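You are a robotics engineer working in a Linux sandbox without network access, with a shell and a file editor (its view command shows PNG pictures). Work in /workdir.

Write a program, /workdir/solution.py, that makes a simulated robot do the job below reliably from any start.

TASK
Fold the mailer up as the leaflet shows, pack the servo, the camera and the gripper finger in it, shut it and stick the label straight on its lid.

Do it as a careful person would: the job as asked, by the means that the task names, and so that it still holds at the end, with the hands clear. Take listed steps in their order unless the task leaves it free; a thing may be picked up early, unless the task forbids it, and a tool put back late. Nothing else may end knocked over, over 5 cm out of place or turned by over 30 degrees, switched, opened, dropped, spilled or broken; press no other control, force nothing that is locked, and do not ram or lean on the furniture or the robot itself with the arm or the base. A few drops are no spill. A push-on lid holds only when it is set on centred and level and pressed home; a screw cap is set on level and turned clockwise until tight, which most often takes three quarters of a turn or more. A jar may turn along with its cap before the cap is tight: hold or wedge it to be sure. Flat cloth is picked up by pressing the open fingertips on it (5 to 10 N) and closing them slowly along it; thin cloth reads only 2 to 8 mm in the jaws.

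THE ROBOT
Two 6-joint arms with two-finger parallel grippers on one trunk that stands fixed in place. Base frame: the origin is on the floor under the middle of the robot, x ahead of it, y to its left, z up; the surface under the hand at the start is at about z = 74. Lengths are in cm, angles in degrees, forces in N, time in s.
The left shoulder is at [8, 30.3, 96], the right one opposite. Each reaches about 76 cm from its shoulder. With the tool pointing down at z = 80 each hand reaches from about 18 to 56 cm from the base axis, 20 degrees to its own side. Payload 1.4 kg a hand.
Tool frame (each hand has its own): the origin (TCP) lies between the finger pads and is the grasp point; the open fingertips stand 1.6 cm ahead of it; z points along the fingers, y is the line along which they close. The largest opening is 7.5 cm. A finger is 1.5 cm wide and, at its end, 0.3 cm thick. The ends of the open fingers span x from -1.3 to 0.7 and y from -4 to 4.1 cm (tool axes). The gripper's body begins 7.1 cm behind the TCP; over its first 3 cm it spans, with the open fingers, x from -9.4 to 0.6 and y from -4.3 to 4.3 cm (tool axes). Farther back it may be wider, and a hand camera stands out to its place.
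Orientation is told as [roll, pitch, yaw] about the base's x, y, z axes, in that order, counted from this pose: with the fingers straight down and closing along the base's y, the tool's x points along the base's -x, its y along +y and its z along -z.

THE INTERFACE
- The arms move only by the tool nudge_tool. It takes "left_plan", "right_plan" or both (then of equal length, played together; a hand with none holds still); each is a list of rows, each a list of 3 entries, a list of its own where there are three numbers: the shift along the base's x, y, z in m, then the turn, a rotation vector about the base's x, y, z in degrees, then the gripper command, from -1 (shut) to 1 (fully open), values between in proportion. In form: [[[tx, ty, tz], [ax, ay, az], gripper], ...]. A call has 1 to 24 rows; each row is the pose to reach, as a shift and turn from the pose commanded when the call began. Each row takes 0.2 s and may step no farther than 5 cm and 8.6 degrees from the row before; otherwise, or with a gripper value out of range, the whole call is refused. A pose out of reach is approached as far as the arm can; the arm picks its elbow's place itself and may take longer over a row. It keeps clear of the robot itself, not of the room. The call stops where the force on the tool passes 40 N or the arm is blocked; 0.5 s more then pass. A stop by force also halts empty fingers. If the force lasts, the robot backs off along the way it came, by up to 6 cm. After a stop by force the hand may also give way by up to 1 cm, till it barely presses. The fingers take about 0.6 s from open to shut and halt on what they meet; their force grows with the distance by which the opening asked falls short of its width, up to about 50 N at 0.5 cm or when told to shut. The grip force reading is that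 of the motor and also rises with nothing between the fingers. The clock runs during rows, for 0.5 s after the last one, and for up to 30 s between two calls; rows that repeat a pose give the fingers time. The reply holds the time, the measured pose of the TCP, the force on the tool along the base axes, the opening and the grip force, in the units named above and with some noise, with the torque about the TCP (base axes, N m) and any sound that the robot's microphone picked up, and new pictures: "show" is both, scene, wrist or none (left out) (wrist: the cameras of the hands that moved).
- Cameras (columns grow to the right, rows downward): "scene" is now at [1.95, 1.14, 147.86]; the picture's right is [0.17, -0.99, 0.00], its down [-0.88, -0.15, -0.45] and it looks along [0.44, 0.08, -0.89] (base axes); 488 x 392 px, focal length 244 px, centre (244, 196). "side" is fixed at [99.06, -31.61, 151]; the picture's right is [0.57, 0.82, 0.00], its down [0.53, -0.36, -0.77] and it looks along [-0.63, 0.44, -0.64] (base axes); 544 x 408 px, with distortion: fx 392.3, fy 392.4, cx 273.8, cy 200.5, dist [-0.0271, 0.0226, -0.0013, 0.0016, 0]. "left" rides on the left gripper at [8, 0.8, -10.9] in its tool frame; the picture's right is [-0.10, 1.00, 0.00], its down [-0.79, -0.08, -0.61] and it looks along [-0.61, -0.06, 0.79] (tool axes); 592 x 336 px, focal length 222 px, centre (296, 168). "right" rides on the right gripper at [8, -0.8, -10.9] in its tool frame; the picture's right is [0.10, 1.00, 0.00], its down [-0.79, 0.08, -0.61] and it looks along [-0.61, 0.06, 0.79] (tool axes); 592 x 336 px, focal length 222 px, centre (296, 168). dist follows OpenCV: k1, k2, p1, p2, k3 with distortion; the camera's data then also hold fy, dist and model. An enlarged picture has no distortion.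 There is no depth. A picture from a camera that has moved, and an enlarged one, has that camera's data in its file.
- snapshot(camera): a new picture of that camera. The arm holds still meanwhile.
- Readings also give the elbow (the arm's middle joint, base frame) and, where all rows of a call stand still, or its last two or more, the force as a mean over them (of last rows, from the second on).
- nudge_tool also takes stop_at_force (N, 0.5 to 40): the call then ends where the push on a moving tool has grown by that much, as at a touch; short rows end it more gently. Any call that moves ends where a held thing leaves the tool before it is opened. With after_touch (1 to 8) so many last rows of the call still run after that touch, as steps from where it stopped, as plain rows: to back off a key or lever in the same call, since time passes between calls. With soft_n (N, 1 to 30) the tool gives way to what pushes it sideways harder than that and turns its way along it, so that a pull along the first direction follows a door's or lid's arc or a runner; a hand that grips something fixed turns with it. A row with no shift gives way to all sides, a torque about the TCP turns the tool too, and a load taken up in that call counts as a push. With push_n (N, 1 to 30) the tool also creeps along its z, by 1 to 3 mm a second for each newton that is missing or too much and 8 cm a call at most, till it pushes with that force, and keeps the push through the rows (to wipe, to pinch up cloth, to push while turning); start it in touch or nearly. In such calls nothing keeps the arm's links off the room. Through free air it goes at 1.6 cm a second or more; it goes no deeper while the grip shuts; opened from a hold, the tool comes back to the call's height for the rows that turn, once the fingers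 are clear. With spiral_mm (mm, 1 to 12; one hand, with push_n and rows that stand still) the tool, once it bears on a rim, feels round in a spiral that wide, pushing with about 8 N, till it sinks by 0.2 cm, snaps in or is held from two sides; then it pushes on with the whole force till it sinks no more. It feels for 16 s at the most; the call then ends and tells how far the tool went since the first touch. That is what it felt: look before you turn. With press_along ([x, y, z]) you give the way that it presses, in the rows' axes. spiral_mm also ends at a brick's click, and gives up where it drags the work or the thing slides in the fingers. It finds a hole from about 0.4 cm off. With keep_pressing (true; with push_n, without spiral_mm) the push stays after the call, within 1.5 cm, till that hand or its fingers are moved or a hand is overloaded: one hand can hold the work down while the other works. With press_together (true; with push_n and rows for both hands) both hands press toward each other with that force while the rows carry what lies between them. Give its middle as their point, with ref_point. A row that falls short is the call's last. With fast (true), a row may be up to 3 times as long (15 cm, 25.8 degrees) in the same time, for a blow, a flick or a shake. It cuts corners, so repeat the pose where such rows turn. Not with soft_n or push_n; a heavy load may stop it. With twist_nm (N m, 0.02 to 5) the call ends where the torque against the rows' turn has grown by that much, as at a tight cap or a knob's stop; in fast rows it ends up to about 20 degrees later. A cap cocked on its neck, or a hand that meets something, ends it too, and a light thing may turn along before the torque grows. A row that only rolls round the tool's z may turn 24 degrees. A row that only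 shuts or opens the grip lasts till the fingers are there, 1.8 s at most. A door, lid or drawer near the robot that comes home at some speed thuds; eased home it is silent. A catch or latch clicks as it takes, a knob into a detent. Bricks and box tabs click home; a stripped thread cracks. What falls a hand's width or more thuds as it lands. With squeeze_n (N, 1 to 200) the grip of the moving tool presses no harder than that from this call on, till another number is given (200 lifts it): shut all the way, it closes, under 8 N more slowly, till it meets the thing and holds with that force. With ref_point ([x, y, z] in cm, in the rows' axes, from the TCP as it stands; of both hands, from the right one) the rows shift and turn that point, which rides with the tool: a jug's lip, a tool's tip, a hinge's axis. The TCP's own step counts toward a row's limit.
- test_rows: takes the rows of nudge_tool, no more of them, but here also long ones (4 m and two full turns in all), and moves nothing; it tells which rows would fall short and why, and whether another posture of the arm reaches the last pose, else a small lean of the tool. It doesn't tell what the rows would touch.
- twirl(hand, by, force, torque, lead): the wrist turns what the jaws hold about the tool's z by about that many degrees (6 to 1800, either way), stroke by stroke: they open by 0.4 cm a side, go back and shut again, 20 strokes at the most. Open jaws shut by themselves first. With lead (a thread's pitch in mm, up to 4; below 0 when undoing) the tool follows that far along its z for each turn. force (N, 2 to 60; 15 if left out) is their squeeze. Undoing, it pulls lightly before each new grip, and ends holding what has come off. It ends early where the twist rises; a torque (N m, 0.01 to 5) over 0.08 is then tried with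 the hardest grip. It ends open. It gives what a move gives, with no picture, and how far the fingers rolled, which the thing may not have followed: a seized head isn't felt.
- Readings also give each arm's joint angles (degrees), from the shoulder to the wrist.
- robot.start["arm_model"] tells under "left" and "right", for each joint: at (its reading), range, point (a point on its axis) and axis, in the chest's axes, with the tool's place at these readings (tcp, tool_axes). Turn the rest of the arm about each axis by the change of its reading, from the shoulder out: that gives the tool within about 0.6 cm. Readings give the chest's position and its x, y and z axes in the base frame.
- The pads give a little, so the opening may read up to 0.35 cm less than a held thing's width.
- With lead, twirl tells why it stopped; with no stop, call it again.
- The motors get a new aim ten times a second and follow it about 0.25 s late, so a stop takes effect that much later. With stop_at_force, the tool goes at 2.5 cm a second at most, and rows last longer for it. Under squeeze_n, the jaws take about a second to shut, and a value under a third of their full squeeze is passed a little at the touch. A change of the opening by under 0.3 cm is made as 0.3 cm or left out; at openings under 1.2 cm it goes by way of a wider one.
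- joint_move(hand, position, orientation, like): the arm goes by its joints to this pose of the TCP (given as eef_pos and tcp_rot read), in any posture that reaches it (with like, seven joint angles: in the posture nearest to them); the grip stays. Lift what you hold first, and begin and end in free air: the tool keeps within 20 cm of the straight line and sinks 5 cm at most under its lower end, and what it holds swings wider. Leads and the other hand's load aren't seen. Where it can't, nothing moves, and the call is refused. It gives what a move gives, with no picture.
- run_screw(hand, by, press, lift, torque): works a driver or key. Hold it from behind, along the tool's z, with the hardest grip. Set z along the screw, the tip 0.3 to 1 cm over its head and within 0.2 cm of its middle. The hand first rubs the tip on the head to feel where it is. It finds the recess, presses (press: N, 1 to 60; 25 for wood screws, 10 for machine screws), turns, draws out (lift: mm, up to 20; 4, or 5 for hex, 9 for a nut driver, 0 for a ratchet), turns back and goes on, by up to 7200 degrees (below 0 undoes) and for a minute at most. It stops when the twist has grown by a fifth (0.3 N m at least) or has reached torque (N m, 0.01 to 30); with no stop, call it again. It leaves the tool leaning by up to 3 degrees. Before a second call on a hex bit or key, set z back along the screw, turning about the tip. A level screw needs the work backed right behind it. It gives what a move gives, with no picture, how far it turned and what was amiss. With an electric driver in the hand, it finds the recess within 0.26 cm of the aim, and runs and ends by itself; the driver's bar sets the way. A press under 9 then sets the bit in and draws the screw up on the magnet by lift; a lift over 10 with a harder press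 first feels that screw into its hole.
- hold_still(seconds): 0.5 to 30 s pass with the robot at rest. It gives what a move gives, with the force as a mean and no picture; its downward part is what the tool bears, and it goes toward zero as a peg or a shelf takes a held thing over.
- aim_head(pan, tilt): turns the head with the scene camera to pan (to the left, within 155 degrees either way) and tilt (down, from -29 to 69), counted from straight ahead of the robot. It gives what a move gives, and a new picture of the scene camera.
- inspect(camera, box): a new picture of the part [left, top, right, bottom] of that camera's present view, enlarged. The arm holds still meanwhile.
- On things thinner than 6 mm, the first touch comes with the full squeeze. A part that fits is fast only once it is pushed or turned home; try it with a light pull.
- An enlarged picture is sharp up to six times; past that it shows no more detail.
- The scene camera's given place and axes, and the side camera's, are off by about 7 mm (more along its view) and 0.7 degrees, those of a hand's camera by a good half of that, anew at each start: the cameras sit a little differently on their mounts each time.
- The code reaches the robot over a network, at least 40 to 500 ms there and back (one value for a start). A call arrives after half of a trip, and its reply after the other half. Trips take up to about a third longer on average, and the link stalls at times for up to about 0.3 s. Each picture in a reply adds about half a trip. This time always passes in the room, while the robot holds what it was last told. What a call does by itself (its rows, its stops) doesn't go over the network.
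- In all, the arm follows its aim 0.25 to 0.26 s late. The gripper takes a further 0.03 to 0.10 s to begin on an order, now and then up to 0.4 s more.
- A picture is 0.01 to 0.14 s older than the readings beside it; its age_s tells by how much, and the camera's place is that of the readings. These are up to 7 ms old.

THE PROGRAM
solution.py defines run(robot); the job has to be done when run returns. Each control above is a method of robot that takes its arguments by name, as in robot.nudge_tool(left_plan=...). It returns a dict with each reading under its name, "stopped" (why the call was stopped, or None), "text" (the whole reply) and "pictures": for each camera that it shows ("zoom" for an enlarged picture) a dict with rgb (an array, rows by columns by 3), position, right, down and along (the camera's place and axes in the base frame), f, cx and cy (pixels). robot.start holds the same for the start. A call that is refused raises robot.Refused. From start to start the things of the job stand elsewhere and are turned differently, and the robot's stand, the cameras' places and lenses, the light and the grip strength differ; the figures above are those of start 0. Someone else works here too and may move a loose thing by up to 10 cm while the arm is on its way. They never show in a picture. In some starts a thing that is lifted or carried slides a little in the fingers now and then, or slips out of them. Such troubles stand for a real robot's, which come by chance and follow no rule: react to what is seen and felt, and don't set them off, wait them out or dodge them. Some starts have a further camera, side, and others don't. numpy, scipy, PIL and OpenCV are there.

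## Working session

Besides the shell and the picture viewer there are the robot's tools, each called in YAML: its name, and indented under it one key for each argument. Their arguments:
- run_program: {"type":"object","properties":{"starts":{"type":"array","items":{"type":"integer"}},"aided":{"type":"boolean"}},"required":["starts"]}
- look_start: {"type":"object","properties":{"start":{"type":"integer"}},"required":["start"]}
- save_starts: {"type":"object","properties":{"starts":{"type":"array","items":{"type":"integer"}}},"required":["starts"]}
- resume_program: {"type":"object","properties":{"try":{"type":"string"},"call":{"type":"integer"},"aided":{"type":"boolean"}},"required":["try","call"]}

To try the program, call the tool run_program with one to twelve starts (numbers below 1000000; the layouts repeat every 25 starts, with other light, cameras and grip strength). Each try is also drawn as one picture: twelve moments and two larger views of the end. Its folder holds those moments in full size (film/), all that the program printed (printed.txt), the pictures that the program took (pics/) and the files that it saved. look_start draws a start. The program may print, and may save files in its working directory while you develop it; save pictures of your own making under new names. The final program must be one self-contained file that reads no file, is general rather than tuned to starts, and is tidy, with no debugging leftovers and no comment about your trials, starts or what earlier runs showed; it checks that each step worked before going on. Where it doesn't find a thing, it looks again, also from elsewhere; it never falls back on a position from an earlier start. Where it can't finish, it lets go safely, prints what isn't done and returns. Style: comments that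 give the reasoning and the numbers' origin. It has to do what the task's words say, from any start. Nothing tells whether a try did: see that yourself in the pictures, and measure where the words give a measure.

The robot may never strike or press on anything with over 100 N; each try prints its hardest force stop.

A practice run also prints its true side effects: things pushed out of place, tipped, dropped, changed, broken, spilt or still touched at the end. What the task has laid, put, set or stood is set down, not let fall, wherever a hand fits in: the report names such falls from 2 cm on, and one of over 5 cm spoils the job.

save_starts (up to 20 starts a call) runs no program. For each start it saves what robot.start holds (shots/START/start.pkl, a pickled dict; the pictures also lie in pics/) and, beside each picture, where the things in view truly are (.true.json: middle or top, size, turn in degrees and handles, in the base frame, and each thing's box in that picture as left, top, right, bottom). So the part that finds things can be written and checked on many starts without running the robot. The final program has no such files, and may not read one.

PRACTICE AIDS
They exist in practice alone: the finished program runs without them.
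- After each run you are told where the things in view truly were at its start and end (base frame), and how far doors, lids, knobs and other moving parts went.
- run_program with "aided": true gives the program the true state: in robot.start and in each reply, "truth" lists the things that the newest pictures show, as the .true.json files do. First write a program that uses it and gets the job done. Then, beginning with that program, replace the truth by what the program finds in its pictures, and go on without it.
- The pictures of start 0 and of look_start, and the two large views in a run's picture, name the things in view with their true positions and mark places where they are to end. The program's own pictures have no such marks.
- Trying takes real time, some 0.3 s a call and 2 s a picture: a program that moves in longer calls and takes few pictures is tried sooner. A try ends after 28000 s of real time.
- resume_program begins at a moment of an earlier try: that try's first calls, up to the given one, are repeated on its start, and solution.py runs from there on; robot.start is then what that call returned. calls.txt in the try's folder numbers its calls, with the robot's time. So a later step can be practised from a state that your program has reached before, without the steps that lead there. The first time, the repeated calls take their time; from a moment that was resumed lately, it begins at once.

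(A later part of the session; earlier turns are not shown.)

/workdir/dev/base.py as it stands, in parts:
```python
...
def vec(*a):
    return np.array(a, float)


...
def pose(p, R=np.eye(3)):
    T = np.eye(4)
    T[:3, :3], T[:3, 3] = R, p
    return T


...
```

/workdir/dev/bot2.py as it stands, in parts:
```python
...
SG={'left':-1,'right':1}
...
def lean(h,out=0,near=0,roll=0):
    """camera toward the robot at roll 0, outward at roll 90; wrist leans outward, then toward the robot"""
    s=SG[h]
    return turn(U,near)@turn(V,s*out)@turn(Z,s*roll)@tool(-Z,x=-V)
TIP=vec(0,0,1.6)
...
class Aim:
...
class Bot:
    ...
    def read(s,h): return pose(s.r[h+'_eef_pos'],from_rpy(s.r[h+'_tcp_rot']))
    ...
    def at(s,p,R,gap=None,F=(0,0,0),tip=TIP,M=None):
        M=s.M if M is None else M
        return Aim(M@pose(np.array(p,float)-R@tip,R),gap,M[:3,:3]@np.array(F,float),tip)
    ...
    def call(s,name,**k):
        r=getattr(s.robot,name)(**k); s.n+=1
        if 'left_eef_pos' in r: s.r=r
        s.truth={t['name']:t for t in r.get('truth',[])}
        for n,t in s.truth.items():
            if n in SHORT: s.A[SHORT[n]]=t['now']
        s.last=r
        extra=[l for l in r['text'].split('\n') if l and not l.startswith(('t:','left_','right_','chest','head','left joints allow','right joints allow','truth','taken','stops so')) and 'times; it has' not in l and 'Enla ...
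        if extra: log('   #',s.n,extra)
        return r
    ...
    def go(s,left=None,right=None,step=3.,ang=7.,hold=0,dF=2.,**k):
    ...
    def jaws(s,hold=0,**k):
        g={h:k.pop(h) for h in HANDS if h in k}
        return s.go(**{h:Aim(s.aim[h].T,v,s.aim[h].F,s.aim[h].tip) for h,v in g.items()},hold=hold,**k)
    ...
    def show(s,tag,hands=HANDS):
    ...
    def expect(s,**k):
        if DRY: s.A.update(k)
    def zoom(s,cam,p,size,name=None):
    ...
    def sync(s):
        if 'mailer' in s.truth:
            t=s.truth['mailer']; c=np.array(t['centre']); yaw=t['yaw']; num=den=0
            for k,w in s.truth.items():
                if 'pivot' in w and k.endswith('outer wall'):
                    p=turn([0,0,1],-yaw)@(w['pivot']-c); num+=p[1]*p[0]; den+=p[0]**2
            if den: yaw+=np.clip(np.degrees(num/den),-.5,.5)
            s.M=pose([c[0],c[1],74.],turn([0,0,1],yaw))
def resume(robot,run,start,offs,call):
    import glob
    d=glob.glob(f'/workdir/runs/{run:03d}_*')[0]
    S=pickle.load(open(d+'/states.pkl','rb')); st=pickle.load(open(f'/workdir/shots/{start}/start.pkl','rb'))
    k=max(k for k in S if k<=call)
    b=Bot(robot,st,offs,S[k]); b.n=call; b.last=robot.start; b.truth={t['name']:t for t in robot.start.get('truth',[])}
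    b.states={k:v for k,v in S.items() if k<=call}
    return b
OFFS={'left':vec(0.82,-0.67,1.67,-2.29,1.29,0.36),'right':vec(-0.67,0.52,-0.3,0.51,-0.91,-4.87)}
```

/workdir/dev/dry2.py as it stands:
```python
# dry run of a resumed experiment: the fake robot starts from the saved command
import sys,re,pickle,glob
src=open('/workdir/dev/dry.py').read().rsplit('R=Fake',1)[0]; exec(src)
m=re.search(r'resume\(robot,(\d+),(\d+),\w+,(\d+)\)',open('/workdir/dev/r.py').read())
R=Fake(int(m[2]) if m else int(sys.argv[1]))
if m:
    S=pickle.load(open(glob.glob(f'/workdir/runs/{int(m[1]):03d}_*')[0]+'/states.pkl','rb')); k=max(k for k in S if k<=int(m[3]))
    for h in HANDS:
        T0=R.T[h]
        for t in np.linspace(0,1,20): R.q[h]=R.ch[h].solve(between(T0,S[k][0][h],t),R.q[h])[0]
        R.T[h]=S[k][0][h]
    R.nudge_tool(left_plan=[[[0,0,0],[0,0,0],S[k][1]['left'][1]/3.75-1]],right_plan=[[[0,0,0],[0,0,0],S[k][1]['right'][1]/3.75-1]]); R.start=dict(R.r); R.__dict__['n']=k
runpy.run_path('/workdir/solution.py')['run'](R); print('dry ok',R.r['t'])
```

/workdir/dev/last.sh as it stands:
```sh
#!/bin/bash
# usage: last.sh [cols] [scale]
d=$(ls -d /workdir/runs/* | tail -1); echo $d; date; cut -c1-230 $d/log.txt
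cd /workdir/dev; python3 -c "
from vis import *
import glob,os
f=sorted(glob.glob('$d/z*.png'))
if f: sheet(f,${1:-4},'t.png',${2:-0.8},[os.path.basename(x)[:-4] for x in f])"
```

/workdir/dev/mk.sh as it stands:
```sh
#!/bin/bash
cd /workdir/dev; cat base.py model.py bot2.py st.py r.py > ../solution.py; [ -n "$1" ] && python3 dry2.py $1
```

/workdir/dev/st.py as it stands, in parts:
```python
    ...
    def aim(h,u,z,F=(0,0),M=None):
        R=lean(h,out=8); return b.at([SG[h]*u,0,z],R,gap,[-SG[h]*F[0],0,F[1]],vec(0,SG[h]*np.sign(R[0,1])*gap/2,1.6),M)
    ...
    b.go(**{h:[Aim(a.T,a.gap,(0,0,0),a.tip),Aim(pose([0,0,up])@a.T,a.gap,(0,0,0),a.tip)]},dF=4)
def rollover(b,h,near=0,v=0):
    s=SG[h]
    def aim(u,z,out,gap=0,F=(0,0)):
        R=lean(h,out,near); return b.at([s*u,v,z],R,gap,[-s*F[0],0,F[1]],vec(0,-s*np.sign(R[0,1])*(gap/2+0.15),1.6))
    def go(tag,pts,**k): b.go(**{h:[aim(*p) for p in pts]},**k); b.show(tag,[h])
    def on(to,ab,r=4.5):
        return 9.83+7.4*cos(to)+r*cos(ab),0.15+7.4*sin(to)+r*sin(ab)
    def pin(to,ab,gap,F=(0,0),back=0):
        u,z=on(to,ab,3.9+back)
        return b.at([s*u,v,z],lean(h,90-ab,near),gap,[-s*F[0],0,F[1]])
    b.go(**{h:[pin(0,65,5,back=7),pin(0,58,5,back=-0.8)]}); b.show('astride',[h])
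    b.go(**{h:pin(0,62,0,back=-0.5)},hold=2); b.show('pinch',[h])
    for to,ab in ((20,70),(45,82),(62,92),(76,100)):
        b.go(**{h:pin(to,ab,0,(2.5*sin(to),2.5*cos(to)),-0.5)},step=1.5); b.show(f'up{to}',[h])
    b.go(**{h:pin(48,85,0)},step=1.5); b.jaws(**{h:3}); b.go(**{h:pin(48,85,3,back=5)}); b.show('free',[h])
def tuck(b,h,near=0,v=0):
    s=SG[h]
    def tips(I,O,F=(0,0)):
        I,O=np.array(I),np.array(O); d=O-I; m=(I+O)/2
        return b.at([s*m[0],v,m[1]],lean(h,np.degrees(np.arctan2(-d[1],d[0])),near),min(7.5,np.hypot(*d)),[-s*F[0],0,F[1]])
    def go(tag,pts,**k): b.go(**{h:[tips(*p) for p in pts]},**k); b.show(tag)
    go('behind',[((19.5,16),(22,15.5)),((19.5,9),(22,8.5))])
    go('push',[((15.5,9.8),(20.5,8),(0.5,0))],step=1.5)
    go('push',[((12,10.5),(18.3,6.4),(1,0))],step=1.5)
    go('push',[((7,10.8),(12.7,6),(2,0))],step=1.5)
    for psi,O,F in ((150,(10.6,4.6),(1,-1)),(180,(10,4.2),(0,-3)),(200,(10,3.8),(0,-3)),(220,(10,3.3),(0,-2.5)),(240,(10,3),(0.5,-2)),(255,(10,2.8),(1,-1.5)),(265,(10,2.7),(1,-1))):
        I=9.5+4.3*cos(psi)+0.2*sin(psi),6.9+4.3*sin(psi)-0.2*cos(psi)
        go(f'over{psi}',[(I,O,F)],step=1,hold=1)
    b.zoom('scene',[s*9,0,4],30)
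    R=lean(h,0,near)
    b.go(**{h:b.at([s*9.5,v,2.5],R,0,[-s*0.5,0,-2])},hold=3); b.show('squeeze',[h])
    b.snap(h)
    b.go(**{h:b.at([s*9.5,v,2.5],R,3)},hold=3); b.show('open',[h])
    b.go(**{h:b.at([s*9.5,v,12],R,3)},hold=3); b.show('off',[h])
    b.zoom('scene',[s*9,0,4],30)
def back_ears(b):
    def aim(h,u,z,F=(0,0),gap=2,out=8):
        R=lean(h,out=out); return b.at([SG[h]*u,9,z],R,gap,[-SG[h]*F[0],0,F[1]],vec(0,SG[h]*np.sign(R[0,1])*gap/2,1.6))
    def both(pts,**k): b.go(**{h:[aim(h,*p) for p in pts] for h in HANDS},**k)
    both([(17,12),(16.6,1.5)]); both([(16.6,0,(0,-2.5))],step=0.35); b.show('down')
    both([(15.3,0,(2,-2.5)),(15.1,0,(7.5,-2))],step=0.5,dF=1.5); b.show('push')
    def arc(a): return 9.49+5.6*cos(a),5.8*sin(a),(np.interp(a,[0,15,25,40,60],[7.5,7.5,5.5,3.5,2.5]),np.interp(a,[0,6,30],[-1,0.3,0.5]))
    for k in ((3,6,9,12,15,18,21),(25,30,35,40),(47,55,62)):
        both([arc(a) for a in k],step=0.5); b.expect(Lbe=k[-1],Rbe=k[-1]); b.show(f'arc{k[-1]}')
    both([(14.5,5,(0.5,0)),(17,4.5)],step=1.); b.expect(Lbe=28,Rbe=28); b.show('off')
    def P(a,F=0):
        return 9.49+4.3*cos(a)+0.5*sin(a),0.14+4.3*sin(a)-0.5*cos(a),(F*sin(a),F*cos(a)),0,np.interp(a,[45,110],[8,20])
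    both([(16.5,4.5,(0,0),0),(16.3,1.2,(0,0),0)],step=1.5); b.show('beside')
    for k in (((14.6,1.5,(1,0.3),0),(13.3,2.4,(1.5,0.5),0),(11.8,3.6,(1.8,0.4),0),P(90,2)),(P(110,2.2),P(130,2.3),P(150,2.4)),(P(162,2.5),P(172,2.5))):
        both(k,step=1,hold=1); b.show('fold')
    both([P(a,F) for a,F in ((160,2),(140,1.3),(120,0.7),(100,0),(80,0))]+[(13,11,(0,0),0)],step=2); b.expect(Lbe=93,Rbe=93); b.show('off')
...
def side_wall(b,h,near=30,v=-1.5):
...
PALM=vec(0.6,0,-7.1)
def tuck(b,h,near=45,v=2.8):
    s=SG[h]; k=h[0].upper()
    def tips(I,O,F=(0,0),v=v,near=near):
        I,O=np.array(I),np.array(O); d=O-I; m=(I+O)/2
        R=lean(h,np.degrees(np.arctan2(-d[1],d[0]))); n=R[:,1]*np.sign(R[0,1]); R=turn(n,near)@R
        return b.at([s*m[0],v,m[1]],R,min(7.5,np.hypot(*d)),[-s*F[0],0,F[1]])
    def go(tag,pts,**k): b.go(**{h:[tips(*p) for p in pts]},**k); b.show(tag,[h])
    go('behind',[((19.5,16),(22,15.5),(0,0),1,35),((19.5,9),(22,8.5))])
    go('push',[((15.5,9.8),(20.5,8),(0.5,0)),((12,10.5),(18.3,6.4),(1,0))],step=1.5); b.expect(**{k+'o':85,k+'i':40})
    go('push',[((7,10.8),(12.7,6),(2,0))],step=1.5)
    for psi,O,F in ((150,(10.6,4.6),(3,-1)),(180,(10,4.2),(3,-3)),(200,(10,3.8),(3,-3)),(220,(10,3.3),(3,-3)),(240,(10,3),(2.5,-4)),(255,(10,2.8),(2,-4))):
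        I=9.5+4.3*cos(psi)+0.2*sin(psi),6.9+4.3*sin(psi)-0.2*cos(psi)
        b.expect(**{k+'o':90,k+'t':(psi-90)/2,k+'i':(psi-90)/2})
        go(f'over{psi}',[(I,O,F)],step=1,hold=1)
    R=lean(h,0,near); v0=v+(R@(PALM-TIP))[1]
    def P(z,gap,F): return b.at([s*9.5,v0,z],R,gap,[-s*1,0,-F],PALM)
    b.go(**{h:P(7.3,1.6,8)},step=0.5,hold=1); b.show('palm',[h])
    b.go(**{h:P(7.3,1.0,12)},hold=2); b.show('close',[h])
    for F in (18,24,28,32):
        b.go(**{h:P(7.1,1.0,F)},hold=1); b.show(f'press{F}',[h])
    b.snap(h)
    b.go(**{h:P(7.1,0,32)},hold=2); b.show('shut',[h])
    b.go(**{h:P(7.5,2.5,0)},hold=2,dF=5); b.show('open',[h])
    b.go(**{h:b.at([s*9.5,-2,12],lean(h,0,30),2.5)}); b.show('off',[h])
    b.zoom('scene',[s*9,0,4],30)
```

```bash
cd /workdir/dev && python3 - <<'E'
s=open('st.py').read()
s=s[:s.index("def rollover(b,h")]+s[s.index("def back_ears(b):"):]
i=s.index("    R=lean(h,0,near); v0=v+(R@(PALM-TIP))[1]")
s=s[:i]+'''    v0=v+(lean(h,0,near)@(PALM-TIP))[1]+0.3
    def P(z,gap,F,near=54): return b.at([s*9.5,v0,z],lean(h,0,near),gap,[-s*1,0,-F],PALM)
    b.go(**{h:P(7.3,1.7,10,50)},step=0.5,hold=1); b.show('palm',[h])
    b.go(**{h:P(7.3,1.1,14)},hold=2); b.show('close',[h])
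    b.heard=''
    for F in (22,28,30,30,30,30):
        b.go(**{h:P(7.1,1.1,F)},hold=4,dF=3); b.show(f'press{F}',[h])
        if 'click' in b.heard: break
    b.go(**{h:P(7.1,1.6,28)},hold=3); b.show('loose',[h])
    b.go(**{h:P(7.5,2.5,0)},dF=5); b.show('open',[h])
def grip_wall(b,h,f=10,v=-1):
    s=SG[h]
    def pin(gap,F=0,z=4.5): return b.at([s*9.5,v,z],lean(h,0,25),gap,[0,0,-F],vec(0,0,0))
    b.go(**{h:pin(2.5)}); b.go(**{h:pin(0)},hold=2); b.go(**{h:pin(0,f)},dF=3); b.show('grip',[h])
    def free():
        b.go(**{h:pin(0)},dF=4); b.go(**{h:pin(3)},hold=1); b.go(**{h:b.at([s*9.5,v-3,11],lean(h,0,25),3)}); b.show('free',[h])
    return free
def let_ear(b):
    h='left'; a=b.aim[h]
    b.go(left=Aim(a.T,0,(0,0,0),a.tip),dF=4); b.jaws(left=2.5,hold=1); b.show('let')
    b.go(left=[Aim(pose([0,0,6.5])@a.T,2.5),b.at([-20,-3,14],lean(h,15,25),3.5)]); b.show('away')
'''
open('st.py','w').write(s)
s=open('bot2.py').read()
s=s.replace("        s.last=r\n","        s.last=r; s.heard=getattr(s,'heard','')+''.join(l for l in r['text'].split('\\n') if l.startswith('heard'))\n")
open('bot2.py','w').write(s)
E
cat > r.py <<'E'
def run(robot):
    b=resume(robot,47,9,OFFS,118); b.sync()
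    free=grip_wall(b,'right')
    let_ear(b)
    side_wall(b,'left')
    tuck(b,'left')
    free()
    b.go(left=b.at([-9.5,-2,11],lean('left',0,30),2.5))
    b.go(left=b.at([-24,-2,14],lean('left',0,10),2.5),right=b.at([24,-2,14],lean('right',0,10),2.5))
    b.zoom('scene',[0,3,6],40); b.zoom('side',[0,3,6],40)
E
./mk.sh
```

```text
(no output)
```

resume_program:
  try: "047_start9"
  call: 118
  aided: true

```text
start 9: the program ran to its end; ended at 277 s after 43 calls; force stops 0; side effects: none; picture: runs/048_start9/film.png
truly, at the start (base frame, cm): mailer middle [41.5, -2.2, 74.1], turned -100.0 degrees; servo middle [28.5, 40.4, 74.9], turned 28.0 degrees; mailer inside top [41.9, -2.3, 74.3], turned -100.0 degrees; camera middle [27.8, 25.1, 74.9], turned 112.0 degrees; gripper finger middle [45.3, 44.8, 74.9], turned 16.0 degrees; label middle [33.0, -38.2, 81.5], turned -105.0 degrees; mailer left front ear middle [34.4, 11.6, 74.1], turned to -0.0 degrees (shut 90.0, open 0.0); label feeder middle [37.1, -39.3, 77.7], turned -105.0 degrees; mailer left inner wall middle [45.2, 18.1, 74.1], turned to 0.0 degrees (shut 90.0, open 0.0); mailer left wall top middle [44.5, 14.5, 74.1], turned to 0.0 degrees (shut 90.0, open 0.0); mailer left outer wall middle [43.9, 10.8, 74.1], turned to 0.0 degrees (shut 90.0, open 0.0); mailer front wall middle [32.1, -0.5, 74.1], turned to 0.0 degrees (shut 90.0, open 0.0); mailer left back ear middle [53.0, 8.2, 74.1], turned to 0.0 degrees (shut 90.0, open 0.0); mailer right inner wall middle [37.8, -22.5, 74.1], turned to 0.0 degrees (shut 90.0, open 0.0); mailer right wall top middle [38.5, -18.9, 74.1], turned to 0.0 degrees (shut 90.0, open 0.0); mailer back wall middle [50.9, -3.9,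 74.1], turned to -0.0 degrees (shut 90.0, open 0.0)
truly, at the end (base frame, cm): mailer middle [39.8, -1.0, 74.1], turned -89.0 degrees; servo middle [28.5, 40.4, 74.9], turned 28.0 degrees; mailer inside top [40.2, -1.0, 74.3], turned -89.0 degrees; camera middle [27.8, 25.1, 74.9], turned 112.0 degrees; gripper finger middle [45.3, 44.8, 74.9], turned 16.0 degrees; label middle [33.0, -38.2, 81.5], turned -105.0 degrees; mailer left inner wall middle [39.5, 12.5, 81.6], turned to 68.9 degrees (shut 90.0, open 0.0); mailer left wall top middle [39.5, 14.4, 78.7], turned to 20.3 degrees (shut 90.0, open 0.0); mailer right lid wing middle [46.5, -12.1, 87.0], turned to -1.3 degrees (shut 90.0, open 0.0); mailer right wall top middle [39.9, -10.5, 81.0], turned to 88.6 degrees (shut 90.0, open 0.0); mailer left lid wing middle [46.0, 10.4, 87.0], turned to 0.3 degrees (shut 90.0, open 0.0); mailer right outer wall middle [39.9, -10.8, 77.6], turned to 89.6 degrees (shut 90.0, open 0.0); mailer right front ear middle [36.4, -10.5, 77.5], turned to 89.5 degrees (shut 90.0, open 0.0); mailer right inner wall middle [39.9, -10.1, 77.6], turned to 90.8 degrees (shut 90.0, open 0.0); mailer left outer wall middle [39.6, 11.5, 76.3], turned to 38.3 degrees (shut 90.0, open 0.0); mailer right back ear middle [43.4, -10.4, 77.5], turned to 89.5 degrees (shut 90.0, open 0.0)
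truly, parts that move: mailer left front ear turns from 90 (shut) to 0 (open) degrees: -0 at the start, -0 to 90.6 on the way, 90.5 at the end; mailer left inner wall turns from 90 (shut) to 0 (open) degrees: 0 at the start, 0 to 117.9 on the way, 68.9 at the end; mailer left wall top turns from 90 (shut) to 0 (open) degrees: 0 at the start, -1.4 to 38.4 on the way, 20.3 at the end; mailer left outer wall turns from 90 (shut) to 0 (open) degrees: 0 at the start, 0 to 90.4 on the way, 38.3 at the end; mailer front wall turns from 90 (shut) to 0 (open) degrees: 0 at the start, 0 to 87.9 on the way, 87.9 at the end; mailer left back ear turns from 90 (shut) to 0 (open) degrees: 0 at the start, 0 to 90.6 on the way, 88.5 at the end; mailer right inner wall turns from 90 (shut) to 0 (open) degrees: 0 at the start, 0 to 90.8 on the way, 90.8 at the end; mailer right wall top turns from 90 (shut) to 0 (open) degrees: 0 at the start, 0 to 90.5 on the way, 88.6 at the end
```

```bash
cd /workdir/dev && ./last.sh 2 1
```

```text
/workdir/runs/048_start9
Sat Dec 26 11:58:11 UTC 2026
121 grip  r[ 9.6 -1.2  4.4] e[ 0.1 -0.2 -0.1] F[ 2. -3. 10.] g0.87 B=91.1 Lfe=89.9 Lbe=89.2 Lt=0.6 Li=42 Rfe=89.6 Ro=89.9 Rt=90 M=[38.9, -0.1, 74.1],-88.0,0
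123 let  l[-9.4  1.4  2.8] e[-0.5 -0.3 -0.5] F[-1. -0. -1.] g2.51 r[ 9.6 -1.2  4.4] e[ 0.1 -0.2 -0.1] F[-0. -3. 11.] g0.87 F=87.7 B=90.9 Lfe=89.9 Lbe=88.5 Lt=0.6 Li=42 Rfe=89.6 Ro=90 Rt=90 M=[38.9, -0.1, 74.1],-88.0,0
124 away  l[-19.8  -3.   14. ] e[0.2 0.  0. ] F[ 0. -2. -2.] g3.51 r[ 9.6 -1.2  4.4] e[ 0.1 -0.2 -0.1] F[ 1. -2. 10.] g0.87 F=87.7 B=90.8 lid=-1.3 Lfe=89.9 Li=42 Rfe=89.6 Ro=90 Rt=90 Rw=-1.4 M=[38.9, -0.1, 74.1],-88.0,0
125 astride  l[-19.   -1.7   2.7] e[-0.2 -0.2 -0.1] F[-1. -0.  3.] g5.00 F=87.7 B=90.8 Lfe=89.9 Lt=0.6 Li=41.9 Rfe=89.6 Ro=90 Rt=90 Rw=-1.4 M=[38.9, -0.1, 74.1],-88.0,0
126 pinch  l[-18.8  -1.7   3.1] e[ 0.  -0.2 -0.1] F[-0.  0. -1.] g0.21 F=87.7 Lfe=89.9 Lbe=88.4 Lo=3 Lt=4.1 Li=54.2 Rfe=89.6 Ro=90 Rt=90 Rw=-1.4 M=[38.9, 0.0, 74.2],-88.0,0
127 up20  l[-17.8  -1.7   5.9] e[ 0.1 -0.2  0. ] F[-1.  0. -3.] g0.21 F=87.8 Lfe=89.9 Lbe=88.4 Lo=21.6 Lt=3.2 Li=43.9 Rfe=90 Ro=90.3 Rt=90.3 Rw=-1.4 M=[38.9, 0.0, 74.3],-88.0,1
128 up45  l[-15.5  -1.7   8.6] e[ 0.1 -0.2 -0.1] F[-2.  1. -2.] g0.21 F=87.8 Lfe=89.9 Lbe=88.4 Lo=45.9 Lt=1 Li=33.9 Rfe=89.9 Ro=90.3 Rt=90.3 M=[38.9, 0.0, 74.3],-88.0,1
129 up62  l[-13.1  -1.6   9.9] e[ 0.1 -0.1 -0.2] F[-3.  0.  0.] g0.21 F=87.8 Lfe=89.9 Lbe=88.4 Lo=63 Li=28.4 Rfe=89.8 Ro=90.2 Rt=90.3 M=[38.9, 0.0, 74.3],-88.0,1
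130 up76  l[-10.9  -1.6  10.6] e[ 0.1 -0.1 -0.1] F[-3. -1.  0.] g0.21 F=87.8 Lfe=89.9 Lbe=88.9 Lo=78 Lt=-1.3 Li=22.3 Rfe=89.7 Ro=90.1 Rt=90.3 M=[38.9, 0.0, 74.3],-88.0,1
131 pic 1 None F=87.8 Lfe=89.9 Lbe=88.9 Lo=78 Lt=-1.3 Li=22.3 Rfe=89.7 Ro=90.1 Rt=90.3 M=[38.9, 0.0, 74.3],-88.0,1
134 free  l[-15.4  -1.6  14.8] e[ 0.2 -0.1  0.2] F[ 0. -1. -1.] g3.01 F=87.8 B=90.3 Lfe=89.9 Lt=0.6 Li=39.3 Rfe=89.5 Ro=89.6 Rt=90.1 Rw=-1.4 M=[38.9, 0.0, 74.2],-88.0,0
135 behind  l[-20.7   2.5   8.8] e[ 0.1 -0.3  0. ] F[-1.  1.  1.] g2.51 F=87.8 B=90.3 Lo=36.1 Lt=0.6 Li=39.3 Rfe=89.5 Ro=89.6 Rt=90 Rw=-1.4 M=[38.9, 0.0, 74.2],-88.0,0
136 push  l[-14.9   2.5   8.6] e[ 0.2 -0.3  0.2] F[-1.  0.  0.] g7.50 F=87.8 Lfe=89.9 Lbe=88.5 Lo=59 Lt=3.6 Li=56.2 Rfe=89.5 Ro=89.6 Rt=90 M=[38.9, 0.0, 74.2],-88.0,0
137 push  l[-9.4  3.5  9.5] e[0.4 0.7 1.1] F[-3. -1.  1.] g7.50 F=87.8 Lfe=89.9 Lbe=88.6 Lo=72.7 Lt=1.2 Li=44 Rfe=89.5 Ro=89.7 Rt=90 M=[38.9, 0.0, 74.1],-88.0,0
138 over150  l[-7.4  4.2  9.8] e[0.8 1.4 2.9] F[-5. -2.  8.] g6.64 lid=-1.2 Lfe=90.1 Lbe=90.3 Lo=90.4 Lt=-0.7 Li=26.1 Rfe=89.6 Ro=90 Rt=89.9 M=[39.2, -0.2, 74.1],-90.0,0
139 over180  l[-6.4  4.8  9.3] e[1.2 2.  3.6] F[-5. -4. 10.] g6.52 lid=-1.2 Lfe=90.1 Lbe=90.3 Lo=90.4 Lt=5.4 Li=32.7 Rfe=89.8 Ro=90.3 Rt=89.9 M=[39.6, -0.6, 74.1],-91.0,0
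140 over200  l[-5.9  4.9  8.8] e[1.8 2.1 4.1] F[-8. -7. 14.] g6.51 lid=-1.2 Lfe=90.1 Lbe=90.3 Lo=90.4 Lt=8.7 Li=39.1 Rfe=89.9 Ro=90.3 Rt=89.9 M=[39.7, -0.7, 74.1],-91.0,0
141 over220  l[-5.6  5.2  8.4] e[2.5 2.4 4.6] F[ -7. -10.  17.] g6.49 lid=-1.2 Lfe=90.1 Lbe=90.3 Lo=90.4 Lt=10.5 Li=44.3 Rfe=89.9 Ro=90.3 Rt=89.9 M=[39.9, -0.9, 74.1],-92.0,0
142 over240  l[-5.5  5.4  7.9] e[3.  2.6 4.8] F[ -5. -10.  19.] g6.48 lid=-1.2 Lfe=90.1 Lbe=90.3 Lo=90.4 Lt=11.3 Li=52.1 Rfe=89.9 Ro=90.3 Rt=89.9 M=[39.9, -0.9, 74.1],-92.0,0
143 over255  l[-5.6  5.4  7.7] e[3.5 2.6 4.9] F[-3. -8. 18.] g6.46 lid=-1.2 Lfe=90.1 Lbe=90.3 Lo=90.4 Lt=11.3 Li=56.3 Rfe=89.9 Ro=90.3 Rt=89.9 M=[39.9, -0.9, 74.1],-92.0,0
144 palm  l[-6.6 -2.2 11. ] e[2.9 1.3 3.7] F[ -1. -13.  25.] g6.45 lid=-1.2 Lfe=90.1 Lbe=89.8 Lo=90.2 Lt=8.9 Li=58 Rfe=89.7 Ro=90.2 Rt=89.9 M=[40.1, -0.8, 74.1],-93.0,0
145 close  l[-10.7  -2.4   8.1] e[-1.2  1.1  0.8] F[-4.  2. 14.] g6.12 F=87.9 Lfe=88 Lbe=85 Lo=35.8 Lt=18 Li=106.1 Rfe=90 Ro=90.3 Rt=90 M=[39.9, -1.2, 74.1],-90.0,0
146 press22  l[-10.8  -2.6   8. ] e[-1.3  0.9  0.9] F[-6. -0. 22.] g6.10 F=87.9 Lfe=88 Lbe=84.9 Lo=35.8 Lt=18.6 Li=105.4 Rfe=90 Ro=90.3 Rt=90 M=[39.9, -1.2, 74.1],-90.0,0
147 press28  l[-11.   -2.7   7.6] e[-1.5  0.7  0.5] F[-6. -1. 26.] g6.10 F=87.9 Lfe=88 Lbe=84.9 Lo=35.7 Lt=19.6 Li=104.6 Rfe=90 Ro=90.3 Rt=90 M=[39.9, -1.2, 74.1],-90.0,0
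148 press30  l[-11.   -2.8   7.5] e[-1.5  0.7  0.4] F[-5. -2. 29.] g6.10 F=87.9 Lfe=88 Lbe=84.7 Lo=35 Lt=24.9 Li=99.9 Rfe=90 Ro=90.3 Rt=90 M=[39.9, -1.2, 74.1],-90.0,0
149 press30  l[-11.   -2.8   7.5] e[-1.5  0.7  0.4] F[-6. -2. 28.] g6.10 F=87.9 Lfe=88 Lbe=84.6 Lo=34.8 Lt=26.7 Li=98.2 Rfe=90 Ro=90.3 Rt=90 M=[39.9, -1.2, 74.1],-90.0,0
150 press30  l[-11.   -2.8   7.5] e[-1.5  0.7  0.4] F[-7. -2. 28.] g6.10 F=87.9 Lfe=88 Lbe=84.6 Lo=34.5 Lt=28.8 Li=96.2 Rfe=90 Ro=90.3 Rt=90 M=[39.9, -1.2, 74.1],-90.0,0
151 press30  l[-11.   -2.8   7.5] e[-1.5  0.7  0.4] F[-7. -2. 27.] g6.10 F=87.9 Lfe=88 Lbe=84.5 Lo=34.3 Lt=30.7 Li=94.4 Rfe=90 Ro=90.3 Rt=90 M=[39.9, -1.2, 74.1],-90.0,0
152 loose  l[-11.   -2.8   7.5] e[-1.5  0.7  0.4] F[-7. -3. 27.] g6.09 F=87.9 Lfe=88 Lbe=84.5 Lo=34 Lt=33.1 Li=92.2 Rfe=90 Ro=90.3 Rt=90 M=[39.9, -1.2, 74.1],-90.0,0
   # 153 ['stopped in row 6 (left hand): the held thing left the tool; the commanded pose is now the measured one']
154 open  l[-9.  -3.3  8.1] e[0.5 0.2 0.6] F[1. 2. 2.] g2.45 F=87.9 Lfe=90.6 Lbe=90.6 Lo=21.2 Lt=38.3 Li=117.7 Rfe=89.9 Ro=90.3 Rt=89.7 M=[39.9, -1.0, 74.1],-90.0,0
157 free  r[ 9.4 -4.4 11.1] e[-0.1 -0.4  0.1] F[ 0.  1. -1.] g2.97 B=88.8 Lfe=90.6 Lbe=90.6 Lo=21.2 Lt=38.3 Li=117.9 Rfe=89.5 Ro=89.6 Rt=88.6 M=[39.9, -0.9, 74.1],-90.0,0
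160 pic 2 None Lo=38.3 Lt=20.3 Li=68.9 Rfe=89.5 Ro=89.6 Rt=88.6 Ri=90.8 Rw=-1.3 M=[39.8, -1.0, 74.1],-89.0,0
161 pic 3 None Lo=38.3 Lt=20.3 Li=68.9 Rfe=89.5 Rbe=89.5 Ro=89.6 Rt=88.6 Rw=-1.3 M=[39.8, -1.0, 74.1],-89.0,0
```

```bash
cd /workdir/dev && python3 - <<'E'
s=open('st.py').read()
old=s[s.index("    go('behind',[((19.5,16)"):s.index("    for psi,O,F in ((150")]
new='''    go('behind',[((19.5,16),(22,15.5),(0,0),1,35),((19.5,8),(22,7.3))])
    go('push',[((15.5,8.3),(20.5,6),(0.5,0)),((12,9.1),(17.2,5.5),(1.3,0))],step=1.5); b.expect(**{k+'o':85,k+'i':40})
    go('push',[((9,9.4),(14.2,5.7),(2,-0.5))],step=1.5)
    go('push',[((6.8,9.2),(11.6,5.4),(2.5,-1))],step=1.5)
'''
s=s.replace(old,new).replace("((150,(10.6,4.6),(3,-1)),","((160,(10.4,4.6),(3,-2)),")
s=s.replace("    b.zoom('scene',[s*9,0,4],30)\n    b.go(**{h:pin(48,85,0)}","    b.go(**{h:pin(48,85,0)}")
open('st.py','w').write(s)
E
cat > r.py <<'E'
def run(robot):
    b=resume(robot,48,9,OFFS,134); b.sync()
    tuck(b,'left')
    grip_wall(b,'left')()
    grip_wall(b,'right')()
    b.go(left=b.at([-24,-2,14],lean('left',0,10),2.5),right=b.at([24,-2,14],lean('right',0,10),2.5))
    b.zoom('scene',[0,3,6],40); b.zoom('side',[0,3,6],40)
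E
./mk.sh
```

```text
(no output)
```

resume_program:
  try: "048_start9"
  call: 134
  aided: true

```text
start 9: the program ran to its end; ended at 291 s after 37 calls; force stops 0; side effects: none; picture: runs/049_start9/film.png
truly, at the start (base frame, cm): mailer middle [41.5, -2.2, 74.1], turned -100.0 degrees; servo middle [28.5, 40.4, 74.9], turned 28.0 degrees; mailer inside top [41.9, -2.3, 74.3], turned -100.0 degrees; camera middle [27.8, 25.1, 74.9], turned 112.0 degrees; gripper finger middle [45.3, 44.8, 74.9], turned 16.0 degrees; label middle [33.0, -38.2, 81.5], turned -105.0 degrees; mailer left front ear middle [34.4, 11.6, 74.1], turned to -0.0 degrees (shut 90.0, open 0.0); label feeder middle [37.1, -39.3, 77.7], turned -105.0 degrees; mailer left inner wall middle [45.2, 18.1, 74.1], turned to 0.0 degrees (shut 90.0, open 0.0); mailer left wall top middle [44.5, 14.5, 74.1], turned to 0.0 degrees (shut 90.0, open 0.0); mailer left outer wall middle [43.9, 10.8, 74.1], turned to 0.0 degrees (shut 90.0, open 0.0); mailer front wall middle [32.1, -0.5, 74.1], turned to 0.0 degrees (shut 90.0, open 0.0); mailer left back ear middle [53.0, 8.2, 74.1], turned to 0.0 degrees (shut 90.0, open 0.0); mailer right inner wall middle [37.8, -22.5, 74.1], turned to 0.0 degrees (shut 90.0, open 0.0); mailer right wall top middle [38.5, -18.9, 74.1], turned to 0.0 degrees (shut 90.0, open 0.0); mailer back wall middle [50.9, -3.9, 74.1], turned to -0.0 degrees (shut 90.0, open 0.0)
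truly, at the end (base frame, cm): mailer middle [38.9, -0.4, 74.1], turned -88.0 degrees; servo middle [28.5, 40.4, 74.9], turned 28.0 degrees; mailer inside top [39.3, -0.3, 74.3], turned -88.0 degrees; camera middle [27.8, 25.1, 74.9], turned 112.0 degrees; gripper finger middle [45.3, 44.8, 74.9], turned 16.0 degrees; label middle [33.0, -38.2, 81.5], turned -105.0 degrees; mailer left wall top middle [38.5, 13.7, 79.8], turned to 39.4 degrees (shut 90.0, open 0.0); mailer right lid wing middle [45.5, -11.4, 87.0], turned to -1.3 degrees (shut 90.0, open 0.0); mailer right wall top middle [39.2, -9.9, 81.0], turned to 86.4 degrees (shut 90.0, open 0.0); mailer left lid wing middle [44.8, 11.1, 87.0], turned to 0.3 degrees (shut 90.0, open 0.0); mailer left inner wall middle [38.6, 10.5, 81.0], turned to 75.1 degrees (shut 90.0, open 0.0); mailer right outer wall middle [39.2, -10.2, 77.6], turned to 89.6 degrees (shut 90.0, open 0.0); mailer right front ear middle [35.7, -10.0, 77.5], turned to 89.6 degrees (shut 90.0, open 0.0); mailer left outer wall middle [38.5, 11.6, 76.8], turned to 51.0 degrees (shut 90.0, open 0.0); mailer right inner wall middle [39.1, -9.5, 77.6], turned to 93.0 degrees (shut 90.0, open 0.0); mailer right back ear middle [42.5, -9.8, 77.4], turned to 89.5 degrees (shut 90.0, open 0.0)
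truly, parts that move: mailer left front ear turns from 90 (shut) to 0 (open) degrees: -0 at the start, -0 to 90.3 on the way, 89.2 at the end; mailer left inner wall turns from 90 (shut) to 0 (open) degrees: 0 at the start, 0 to 140.9 on the way, 75.1 at the end; mailer left wall top turns from 90 (shut) to 0 (open) degrees: 0 at the start, -1.4 to 70.2 on the way, 39.4 at the end; mailer left outer wall turns from 90 (shut) to 0 (open) degrees: 0 at the start, 0 to 90.4 on the way, 51 at the end; mailer front wall turns from 90 (shut) to 0 (open) degrees: 0 at the start, 0 to 88 on the way, 88 at the end; mailer left back ear turns from 90 (shut) to 0 (open) degrees: 0 at the start, 0 to 90.3 on the way, 89.5 at the end; mailer right inner wall turns from 90 (shut) to 0 (open) degrees: 0 at the start, 0 to 93 on the way, 93 at the end; mailer right wall top turns from 90 (shut) to 0 (open) degrees: 0 at the start, 0 to 90.5 on the way, 86.4 at the end
```

```bash
cd /workdir/dev && ./last.sh 2 1
```

```text
/workdir/runs/049_start9
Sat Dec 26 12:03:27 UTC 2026
135 behind  l[-20.7   2.6   7.3] e[ 0.1 -0.2 -0.4] F[0. 1. 1.] g2.51 F=87.8 B=90.3 Lo=36.1 Lt=0.6 Li=39.3 Rfe=89.5 Ro=89.6 Rt=90 Rw=-1.4 M=[38.9, 0.0, 74.2],-88.0,0
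136 push  l[-14.3   2.7   7.5] e[ 0.3 -0.1  0.2] F[-0. -1.  2.] g6.31 F=87.8 Lfe=89.9 Lbe=88.5 Lo=63.7 Lt=3.6 Li=56.3 Rfe=89.5 Ro=89.6 Rt=89.9 M=[38.9, 0.0, 74.1],-88.0,0
137 push  l[-10.8   2.7   8. ] e[ 0.8 -0.1  0.5] F[-2. -1.  1.] g6.31 F=87.8 Lfe=89.9 Lbe=88.5 Lo=70.7 Lt=6.3 Li=68.7 Rfe=89.5 Ro=89.7 Rt=89.9 M=[38.9, 0.0, 74.1],-88.0,0
138 push  l[-8.6  2.7  7.7] e[ 0.6 -0.1  0.4] F[-2. -1.  2.] g6.01 F=87.8 Lfe=89.9 Lbe=89.1 Lo=82.2 Lt=6.2 Li=67.5 Rfe=89.5 Ro=89.7 Rt=89.9 M=[38.9, 0.0, 74.1],-88.0,0
139 over160  l[-7.6  2.6  6.7] e[ 0.3 -0.2  0.2] F[-2.  0.  2.] g6.33 B=90.3 Lfe=90.3 Lbe=90.3 Lo=90.4 Lt=6.3 Li=69.1 Rfe=89.5 Ro=89.7 Rt=89.9 M=[38.9, 0.0, 74.1],-88.0,0
140 over180  l[-7.5  2.7  5.8] e[ 0.1 -0.1  0.1] F[-2.  0.  1.] g5.64 B=90.2 Lfe=90.3 Lbe=90.2 Lo=90.4 Lt=10 Li=83.9 Rfe=89.6 Ro=89.9 Rt=89.9 M=[38.9, 0.0, 74.1],-88.0,0
141 over200  l[-7.5  2.8  4.8] e[0.2 0.  0.1] F[-3. -1.  4.] g4.95 B=90.2 Lfe=90.3 Lbe=90.2 Lo=90.4 Lt=11.1 Li=102.4 Rfe=89.6 Ro=90 Rt=89.9 M=[38.9, -0.1, 74.1],-89.0,0
142 over220  l[-7.8  2.9  4. ] e[0.2 0.1 0.3] F[-3. -0.  3.] g3.97 B=90.2 Lfe=90.3 Lbe=90.2 Lo=90.4 Lt=9.9 Li=121.3 Rfe=89.7 Ro=90.1 Rt=89.9 M=[38.9, -0.1, 74.1],-89.0,0
143 over240  l[-8.3  2.9  3.2] e[0.2 0.1 0.1] F[-3. -3.  5.] g2.79 B=90.2 Lfe=90 Lbe=90 Lo=90.4 Lt=9.7 Li=140.9 Rfe=89.7 Ro=90.2 Rt=89.9 M=[38.9, -0.2, 74.1],-89.0,0
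144 over255  l[-8.7  2.9  3.1] e[0.4 0.1 0.3] F[-3. -1.  4.] g1.91 B=90.2 Lfe=90.1 Lbe=90.1 Lo=90.4 Lt=31.2 Li=131.9 Rfe=89.8 Ro=90.2 Rt=89.9 M=[38.9, -0.2, 74.1],-89.0,0
   # 145 ['stopped in row 5 (left hand): the held thing left the tool; the commanded pose is now the measured one']
146 palm  l[-9.2 -3.7  7.6] e[ 0.3 -0.2  0.3] F[-1. -5. 17.] g1.65 B=90.2 Lfe=90 Lbe=90 Lo=90.4 Lt=43 Li=126.4 Rfe=89.6 Ro=90 Rt=89.9 M=[39.0, -0.2, 74.1],-89.0,0
   # 147 ['stopped in row 3 (left hand): the held thing left the tool; the commanded pose is now the measured one']
148 close  l[-9.4 -3.6  7.4] e[ 0.1 -0.1  0.1] F[ 0. -2. 17.] g1.11 B=90.2 Lfe=89.6 Lbe=89.6 Lo=90 Lt=63.1 Li=114 Rfe=89.6 Ro=89.7 Rt=89.9 M=[39.2, -0.2, 74.1],-89.0,0
149 press22  l[-9.6 -3.8  6.9] e[-0.1 -0.3 -0.2] F[ 0. -3. 25.] g1.11 B=90.2 Lfe=89.6 Lbe=89.6 Lo=89.8 Lt=69.6 Li=108.3 Rfe=89.6 Ro=89.8 Rt=89.9 M=[39.2, -0.2, 74.1],-89.0,0
150 press28  l[-9.8 -4.   6.7] e[-0.3 -0.5 -0.4] F[-1. -1. 30.] g1.11 B=90.2 Lfe=89.6 Lbe=89.6 Lo=89.8 Lt=69.6 Li=108.3 Rfe=89.6 Ro=89.8 Rt=89.9 M=[39.2, -0.2, 74.1],-89.0,0
151 press30  l[-9.7 -4.   6.7] e[-0.2 -0.6 -0.4] F[-1. -2. 31.] g1.11 B=90.2 Lfe=89.6 Lbe=89.6 Lo=89.8 Lt=69.6 Li=108.2 Rfe=89.6 Ro=89.8 Rt=89.9 M=[39.2, -0.2, 74.1],-89.0,0
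152 press30  l[-9.7 -4.   6.7] e[-0.2 -0.6 -0.4] F[-2. -2. 30.] g1.12 B=90.1 Lfe=89.6 Lbe=89.6 Lo=89.8 Lt=69.6 Li=108.2 Rfe=89.6 Ro=89.8 Rt=89.9 M=[39.2, -0.2, 74.1],-89.0,0
153 press30  l[-9.7 -4.   6.7] e[-0.2 -0.6 -0.4] F[-1. -2. 31.] g1.12 B=90.1 Lfe=89.6 Lbe=89.6 Lo=89.8 Lt=69.6 Li=108.2 Rfe=89.6 Ro=89.8 Rt=89.9 M=[39.2, -0.2, 74.1],-89.0,0
154 press30  l[-9.7 -4.   6.7] e[-0.2 -0.6 -0.4] F[-2. -1. 32.] g1.12 B=90.1 Lfe=89.6 Lbe=89.6 Lo=89.8 Lt=69.7 Li=108.2 Rfe=89.6 Ro=89.9 Rt=89.9 M=[39.2, -0.2, 74.1],-89.0,0
155 loose  l[-9.6 -3.9  6.7] e[-0.1 -0.5 -0.4] F[ 1. -2. 30.] g1.61 B=90.1 Lfe=89.6 Lbe=89.6 Lo=89.8 Lt=70.2 Li=107.7 Rfe=89.6 Ro=89.9 Rt=89.9 M=[39.2, -0.2, 74.1],-89.0,0
156 open  l[-9.  -3.5  7.6] e[ 0.5 -0.   0.1] F[ 1. -0.  0.] g2.52 B=90.1 Lfe=89.6 Lbe=89.5 Lo=88.7 Lt=57.6 Li=101.9 Rfe=89.6 Ro=89.9 Rt=89.9 M=[39.2, -0.2, 74.1],-89.0,0
159 grip  l[-9.5 -0.6  4.4] e[ 0.   0.4 -0.1] F[ 1.  0. 13.] g0.81 F=88 Lfe=89.9 Lbe=89.9 Lo=90.4 Lt=57.9 Li=121.6 Rfe=89.7 Ro=90.1 Rt=89.9 M=[39.1, -0.2, 74.1],-88.0,0
162 free  l[-9.7 -4.5 10.8] e[-0.2 -0.5 -0.2] F[-1. -0. -1.] g3.01 F=88 Lfe=89.2 Lo=51.7 Lt=39.4 Li=75.4 Rfe=89.6 Ro=90 Rt=89.9 Rw=-1.3 M=[39.1, -0.2, 74.1],-88.0,0
165 grip  r[ 9.9 -2.   3.2] e[ 0.4 -1.  -1.3] F[-1. -0.  4.] g0.86 F=88 B=90 Lfe=89.2 Lo=51 Lt=39.4 Li=75.1 Rfe=89.7 Ro=90.1 Rt=87.7 M=[38.8, -0.4, 74.2],-88.0,0
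168 free  r[ 9.5 -4.5 10.7] e[-0.  -0.5 -0.3] F[-0.  1. -1.] g2.96 F=88 Lfe=89.2 Lo=51 Lt=39.4 Li=75.1 Rfe=89.6 Ro=89.6 Rt=86.4 Rw=-1.3 M=[38.9, -0.4, 74.1],-88.0,0
170 pic 1 None Lfe=89.2 Lo=51 Lt=39.4 Li=75.1 Rfe=89.6 Ro=89.6 Rt=86.4 Ri=93 Rw=-1.3 M=[38.9, -0.4, 74.1],-88.0,0
171 pic 2 None Lfe=89.2 Lo=51 Lt=39.4 Li=75.1 Rfe=89.6 Rbe=89.5 Ro=89.6 Rt=86.4 Rw=-1.3 M=[38.9, -0.4, 74.1],-88.0,0
```

```bash
cd /workdir/dev && python3 - <<'E'
s=open('st.py').read()
old=s[s.index("    v0=v+(lean(h,0,near)@(PALM-TIP))[1]+0.3"):s.index("def grip_wall")]
new='''    seat(b,h,v+(lean(h,0,near)@(PALM-TIP))[1]+0.6)
def seat(b,h,v0):
    s=SG[h]
    def P(z,gap,F,near=54): return b.at([s*9.5,v0,z],lean(h,0,near),gap,[-s*1,0,-F],PALM)
    b.go(**{h:P(7.3,1.7,10,52)},step=0.5,hold=1); b.show('palm',[h])
    b.heard=''
    for i in range(3):
        b.go(**{h:P(7.3,0,8)},hold=4,squeeze_n=7,dF=5); b.show('close',[h])
        for F in (22,30):
            b.go(**{h:P(7.1,0,F)},hold=5,dF=3); b.show(f'press{F}',[h])
            if 'click' in b.heard: break
        b.go(**{h:P(7.1,1.5,30)},hold=8); b.show('loose',[h])
        if 'click' in b.heard: break
    b.go(**{h:P(7.5,2.5,0)},dF=5,squeeze_n=200); b.show('open',[h])
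'''
s=s.replace(old,new)
open('st.py','w').write(s)
E
cat > r.py <<'E'
def run(robot):
    b=resume(robot,49,9,OFFS,144); b.sync()
    seat(b,'left',-2.9)
    grip_wall(b,'left')()
    grip_wall(b,'right')()
    b.go(left=b.at([-24,-2,14],lean('left',0,10),2.5),right=b.at([24,-2,14],lean('right',0,10),2.5))
    b.zoom('scene',[0,3,6],40); b.zoom('side',[0,3,6],40)
E
./mk.sh
```

```text
(no output)
```

resume_program:
  try: "049_start9"
  call: 144
  aided: true

```text
start 9: the program ran to its end; ended at 285 s after 22 calls; force stops 0; side effects: none; picture: runs/050_start9/film.png
truly, at the start (base frame, cm): mailer middle [41.5, -2.2, 74.1], turned -100.0 degrees; servo middle [28.5, 40.4, 74.9], turned 28.0 degrees; mailer inside top [41.9, -2.3, 74.3], turned -100.0 degrees; camera middle [27.8, 25.1, 74.9], turned 112.0 degrees; gripper finger middle [45.3, 44.8, 74.9], turned 16.0 degrees; label middle [33.0, -38.2, 81.5], turned -105.0 degrees; mailer left front ear middle [34.4, 11.6, 74.1], turned to -0.0 degrees (shut 90.0, open 0.0); label feeder middle [37.1, -39.3, 77.7], turned -105.0 degrees; mailer left inner wall middle [45.2, 18.1, 74.1], turned to 0.0 degrees (shut 90.0, open 0.0); mailer left wall top middle [44.5, 14.5, 74.1], turned to 0.0 degrees (shut 90.0, open 0.0); mailer left outer wall middle [43.9, 10.8, 74.1], turned to 0.0 degrees (shut 90.0, open 0.0); mailer front wall middle [32.1, -0.5, 74.1], turned to 0.0 degrees (shut 90.0, open 0.0); mailer left back ear middle [53.0, 8.2, 74.1], turned to 0.0 degrees (shut 90.0, open 0.0); mailer right inner wall middle [37.8, -22.5, 74.1], turned to 0.0 degrees (shut 90.0, open 0.0); mailer right wall top middle [38.5, -18.9, 74.1], turned to 0.0 degrees (shut 90.0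, open 0.0); mailer back wall middle [50.9, -3.9, 74.1], turned to -0.0 degrees (shut 90.0, open 0.0)
truly, at the end (base frame, cm): mailer middle [39.0, -0.4, 74.1], turned -89.0 degrees; servo middle [28.5, 40.4, 74.9], turned 28.0 degrees; mailer inside top [39.4, -0.4, 74.3], turned -89.0 degrees; camera middle [27.8, 25.1, 74.9], turned 112.0 degrees; gripper finger middle [45.3, 44.8, 74.9], turned 16.0 degrees; label middle [33.0, -38.2, 81.5], turned -105.0 degrees; mailer right lid wing middle [45.4, -11.5, 87.0], turned to -1.3 degrees (shut 90.0, open 0.0); mailer left lid wing middle [45.0, 11.0, 87.0], turned to 0.3 degrees (shut 90.0, open 0.0); mailer right wall top middle [39.1, -9.9, 81.0], turned to 86.7 degrees (shut 90.0, open 0.0); mailer left wall top middle [38.8, 9.2, 80.9], turned to 90.5 degrees (shut 90.0, open 0.0); mailer right outer wall middle [39.1, -10.2, 77.6], turned to 89.6 degrees (shut 90.0, open 0.0); mailer right front ear middle [35.7, -9.9, 77.5], turned to 89.6 degrees (shut 90.0, open 0.0); mailer right inner wall middle [39.1, -9.5, 77.6], turned to 92.7 degrees (shut 90.0, open 0.0); mailer left outer wall middle [38.8, 9.5, 77.6], turned to 89.6 degrees (shut 90.0, open 0.0); mailer left front ear middle [35.3, 9.1, 77.5], turned to 89.5 degrees (shut 90.0, open 0.0); mailer right back ear middle [42.5, -9.8, 77.4], turned to 89.5 degrees (shut 90.0, open 0.0)
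truly, parts that move: mailer left front ear turns from 90 (shut) to 0 (open) degrees: -0 at the start, -0 to 90.3 on the way, 89.5 at the end; mailer left inner wall turns from 90 (shut) to 0 (open) degrees: 0 at the start, 0 to 140.9 on the way, 88.9 at the end; mailer left wall top turns from 90 (shut) to 0 (open) degrees: 0 at the start, 0 to 91.7 on the way, 90.5 at the end; mailer left outer wall turns from 90 (shut) to 0 (open) degrees: 0 at the start, 0 to 90.4 on the way, 89.6 at the end; mailer front wall turns from 90 (shut) to 0 (open) degrees: 0 at the start, 0 to 89.2 on the way, 89.2 at the end; mailer left back ear turns from 90 (shut) to 0 (open) degrees: 0 at the start, 0 to 90.3 on the way, 89.5 at the end; mailer right inner wall turns from 90 (shut) to 0 (open) degrees: 0 at the start, 0 to 92.7 on the way, 92.7 at the end; mailer right wall top turns from 90 (shut) to 0 (open) degrees: 0 at the start, 0 to 90.1 on the way, 86.7 at the end
```

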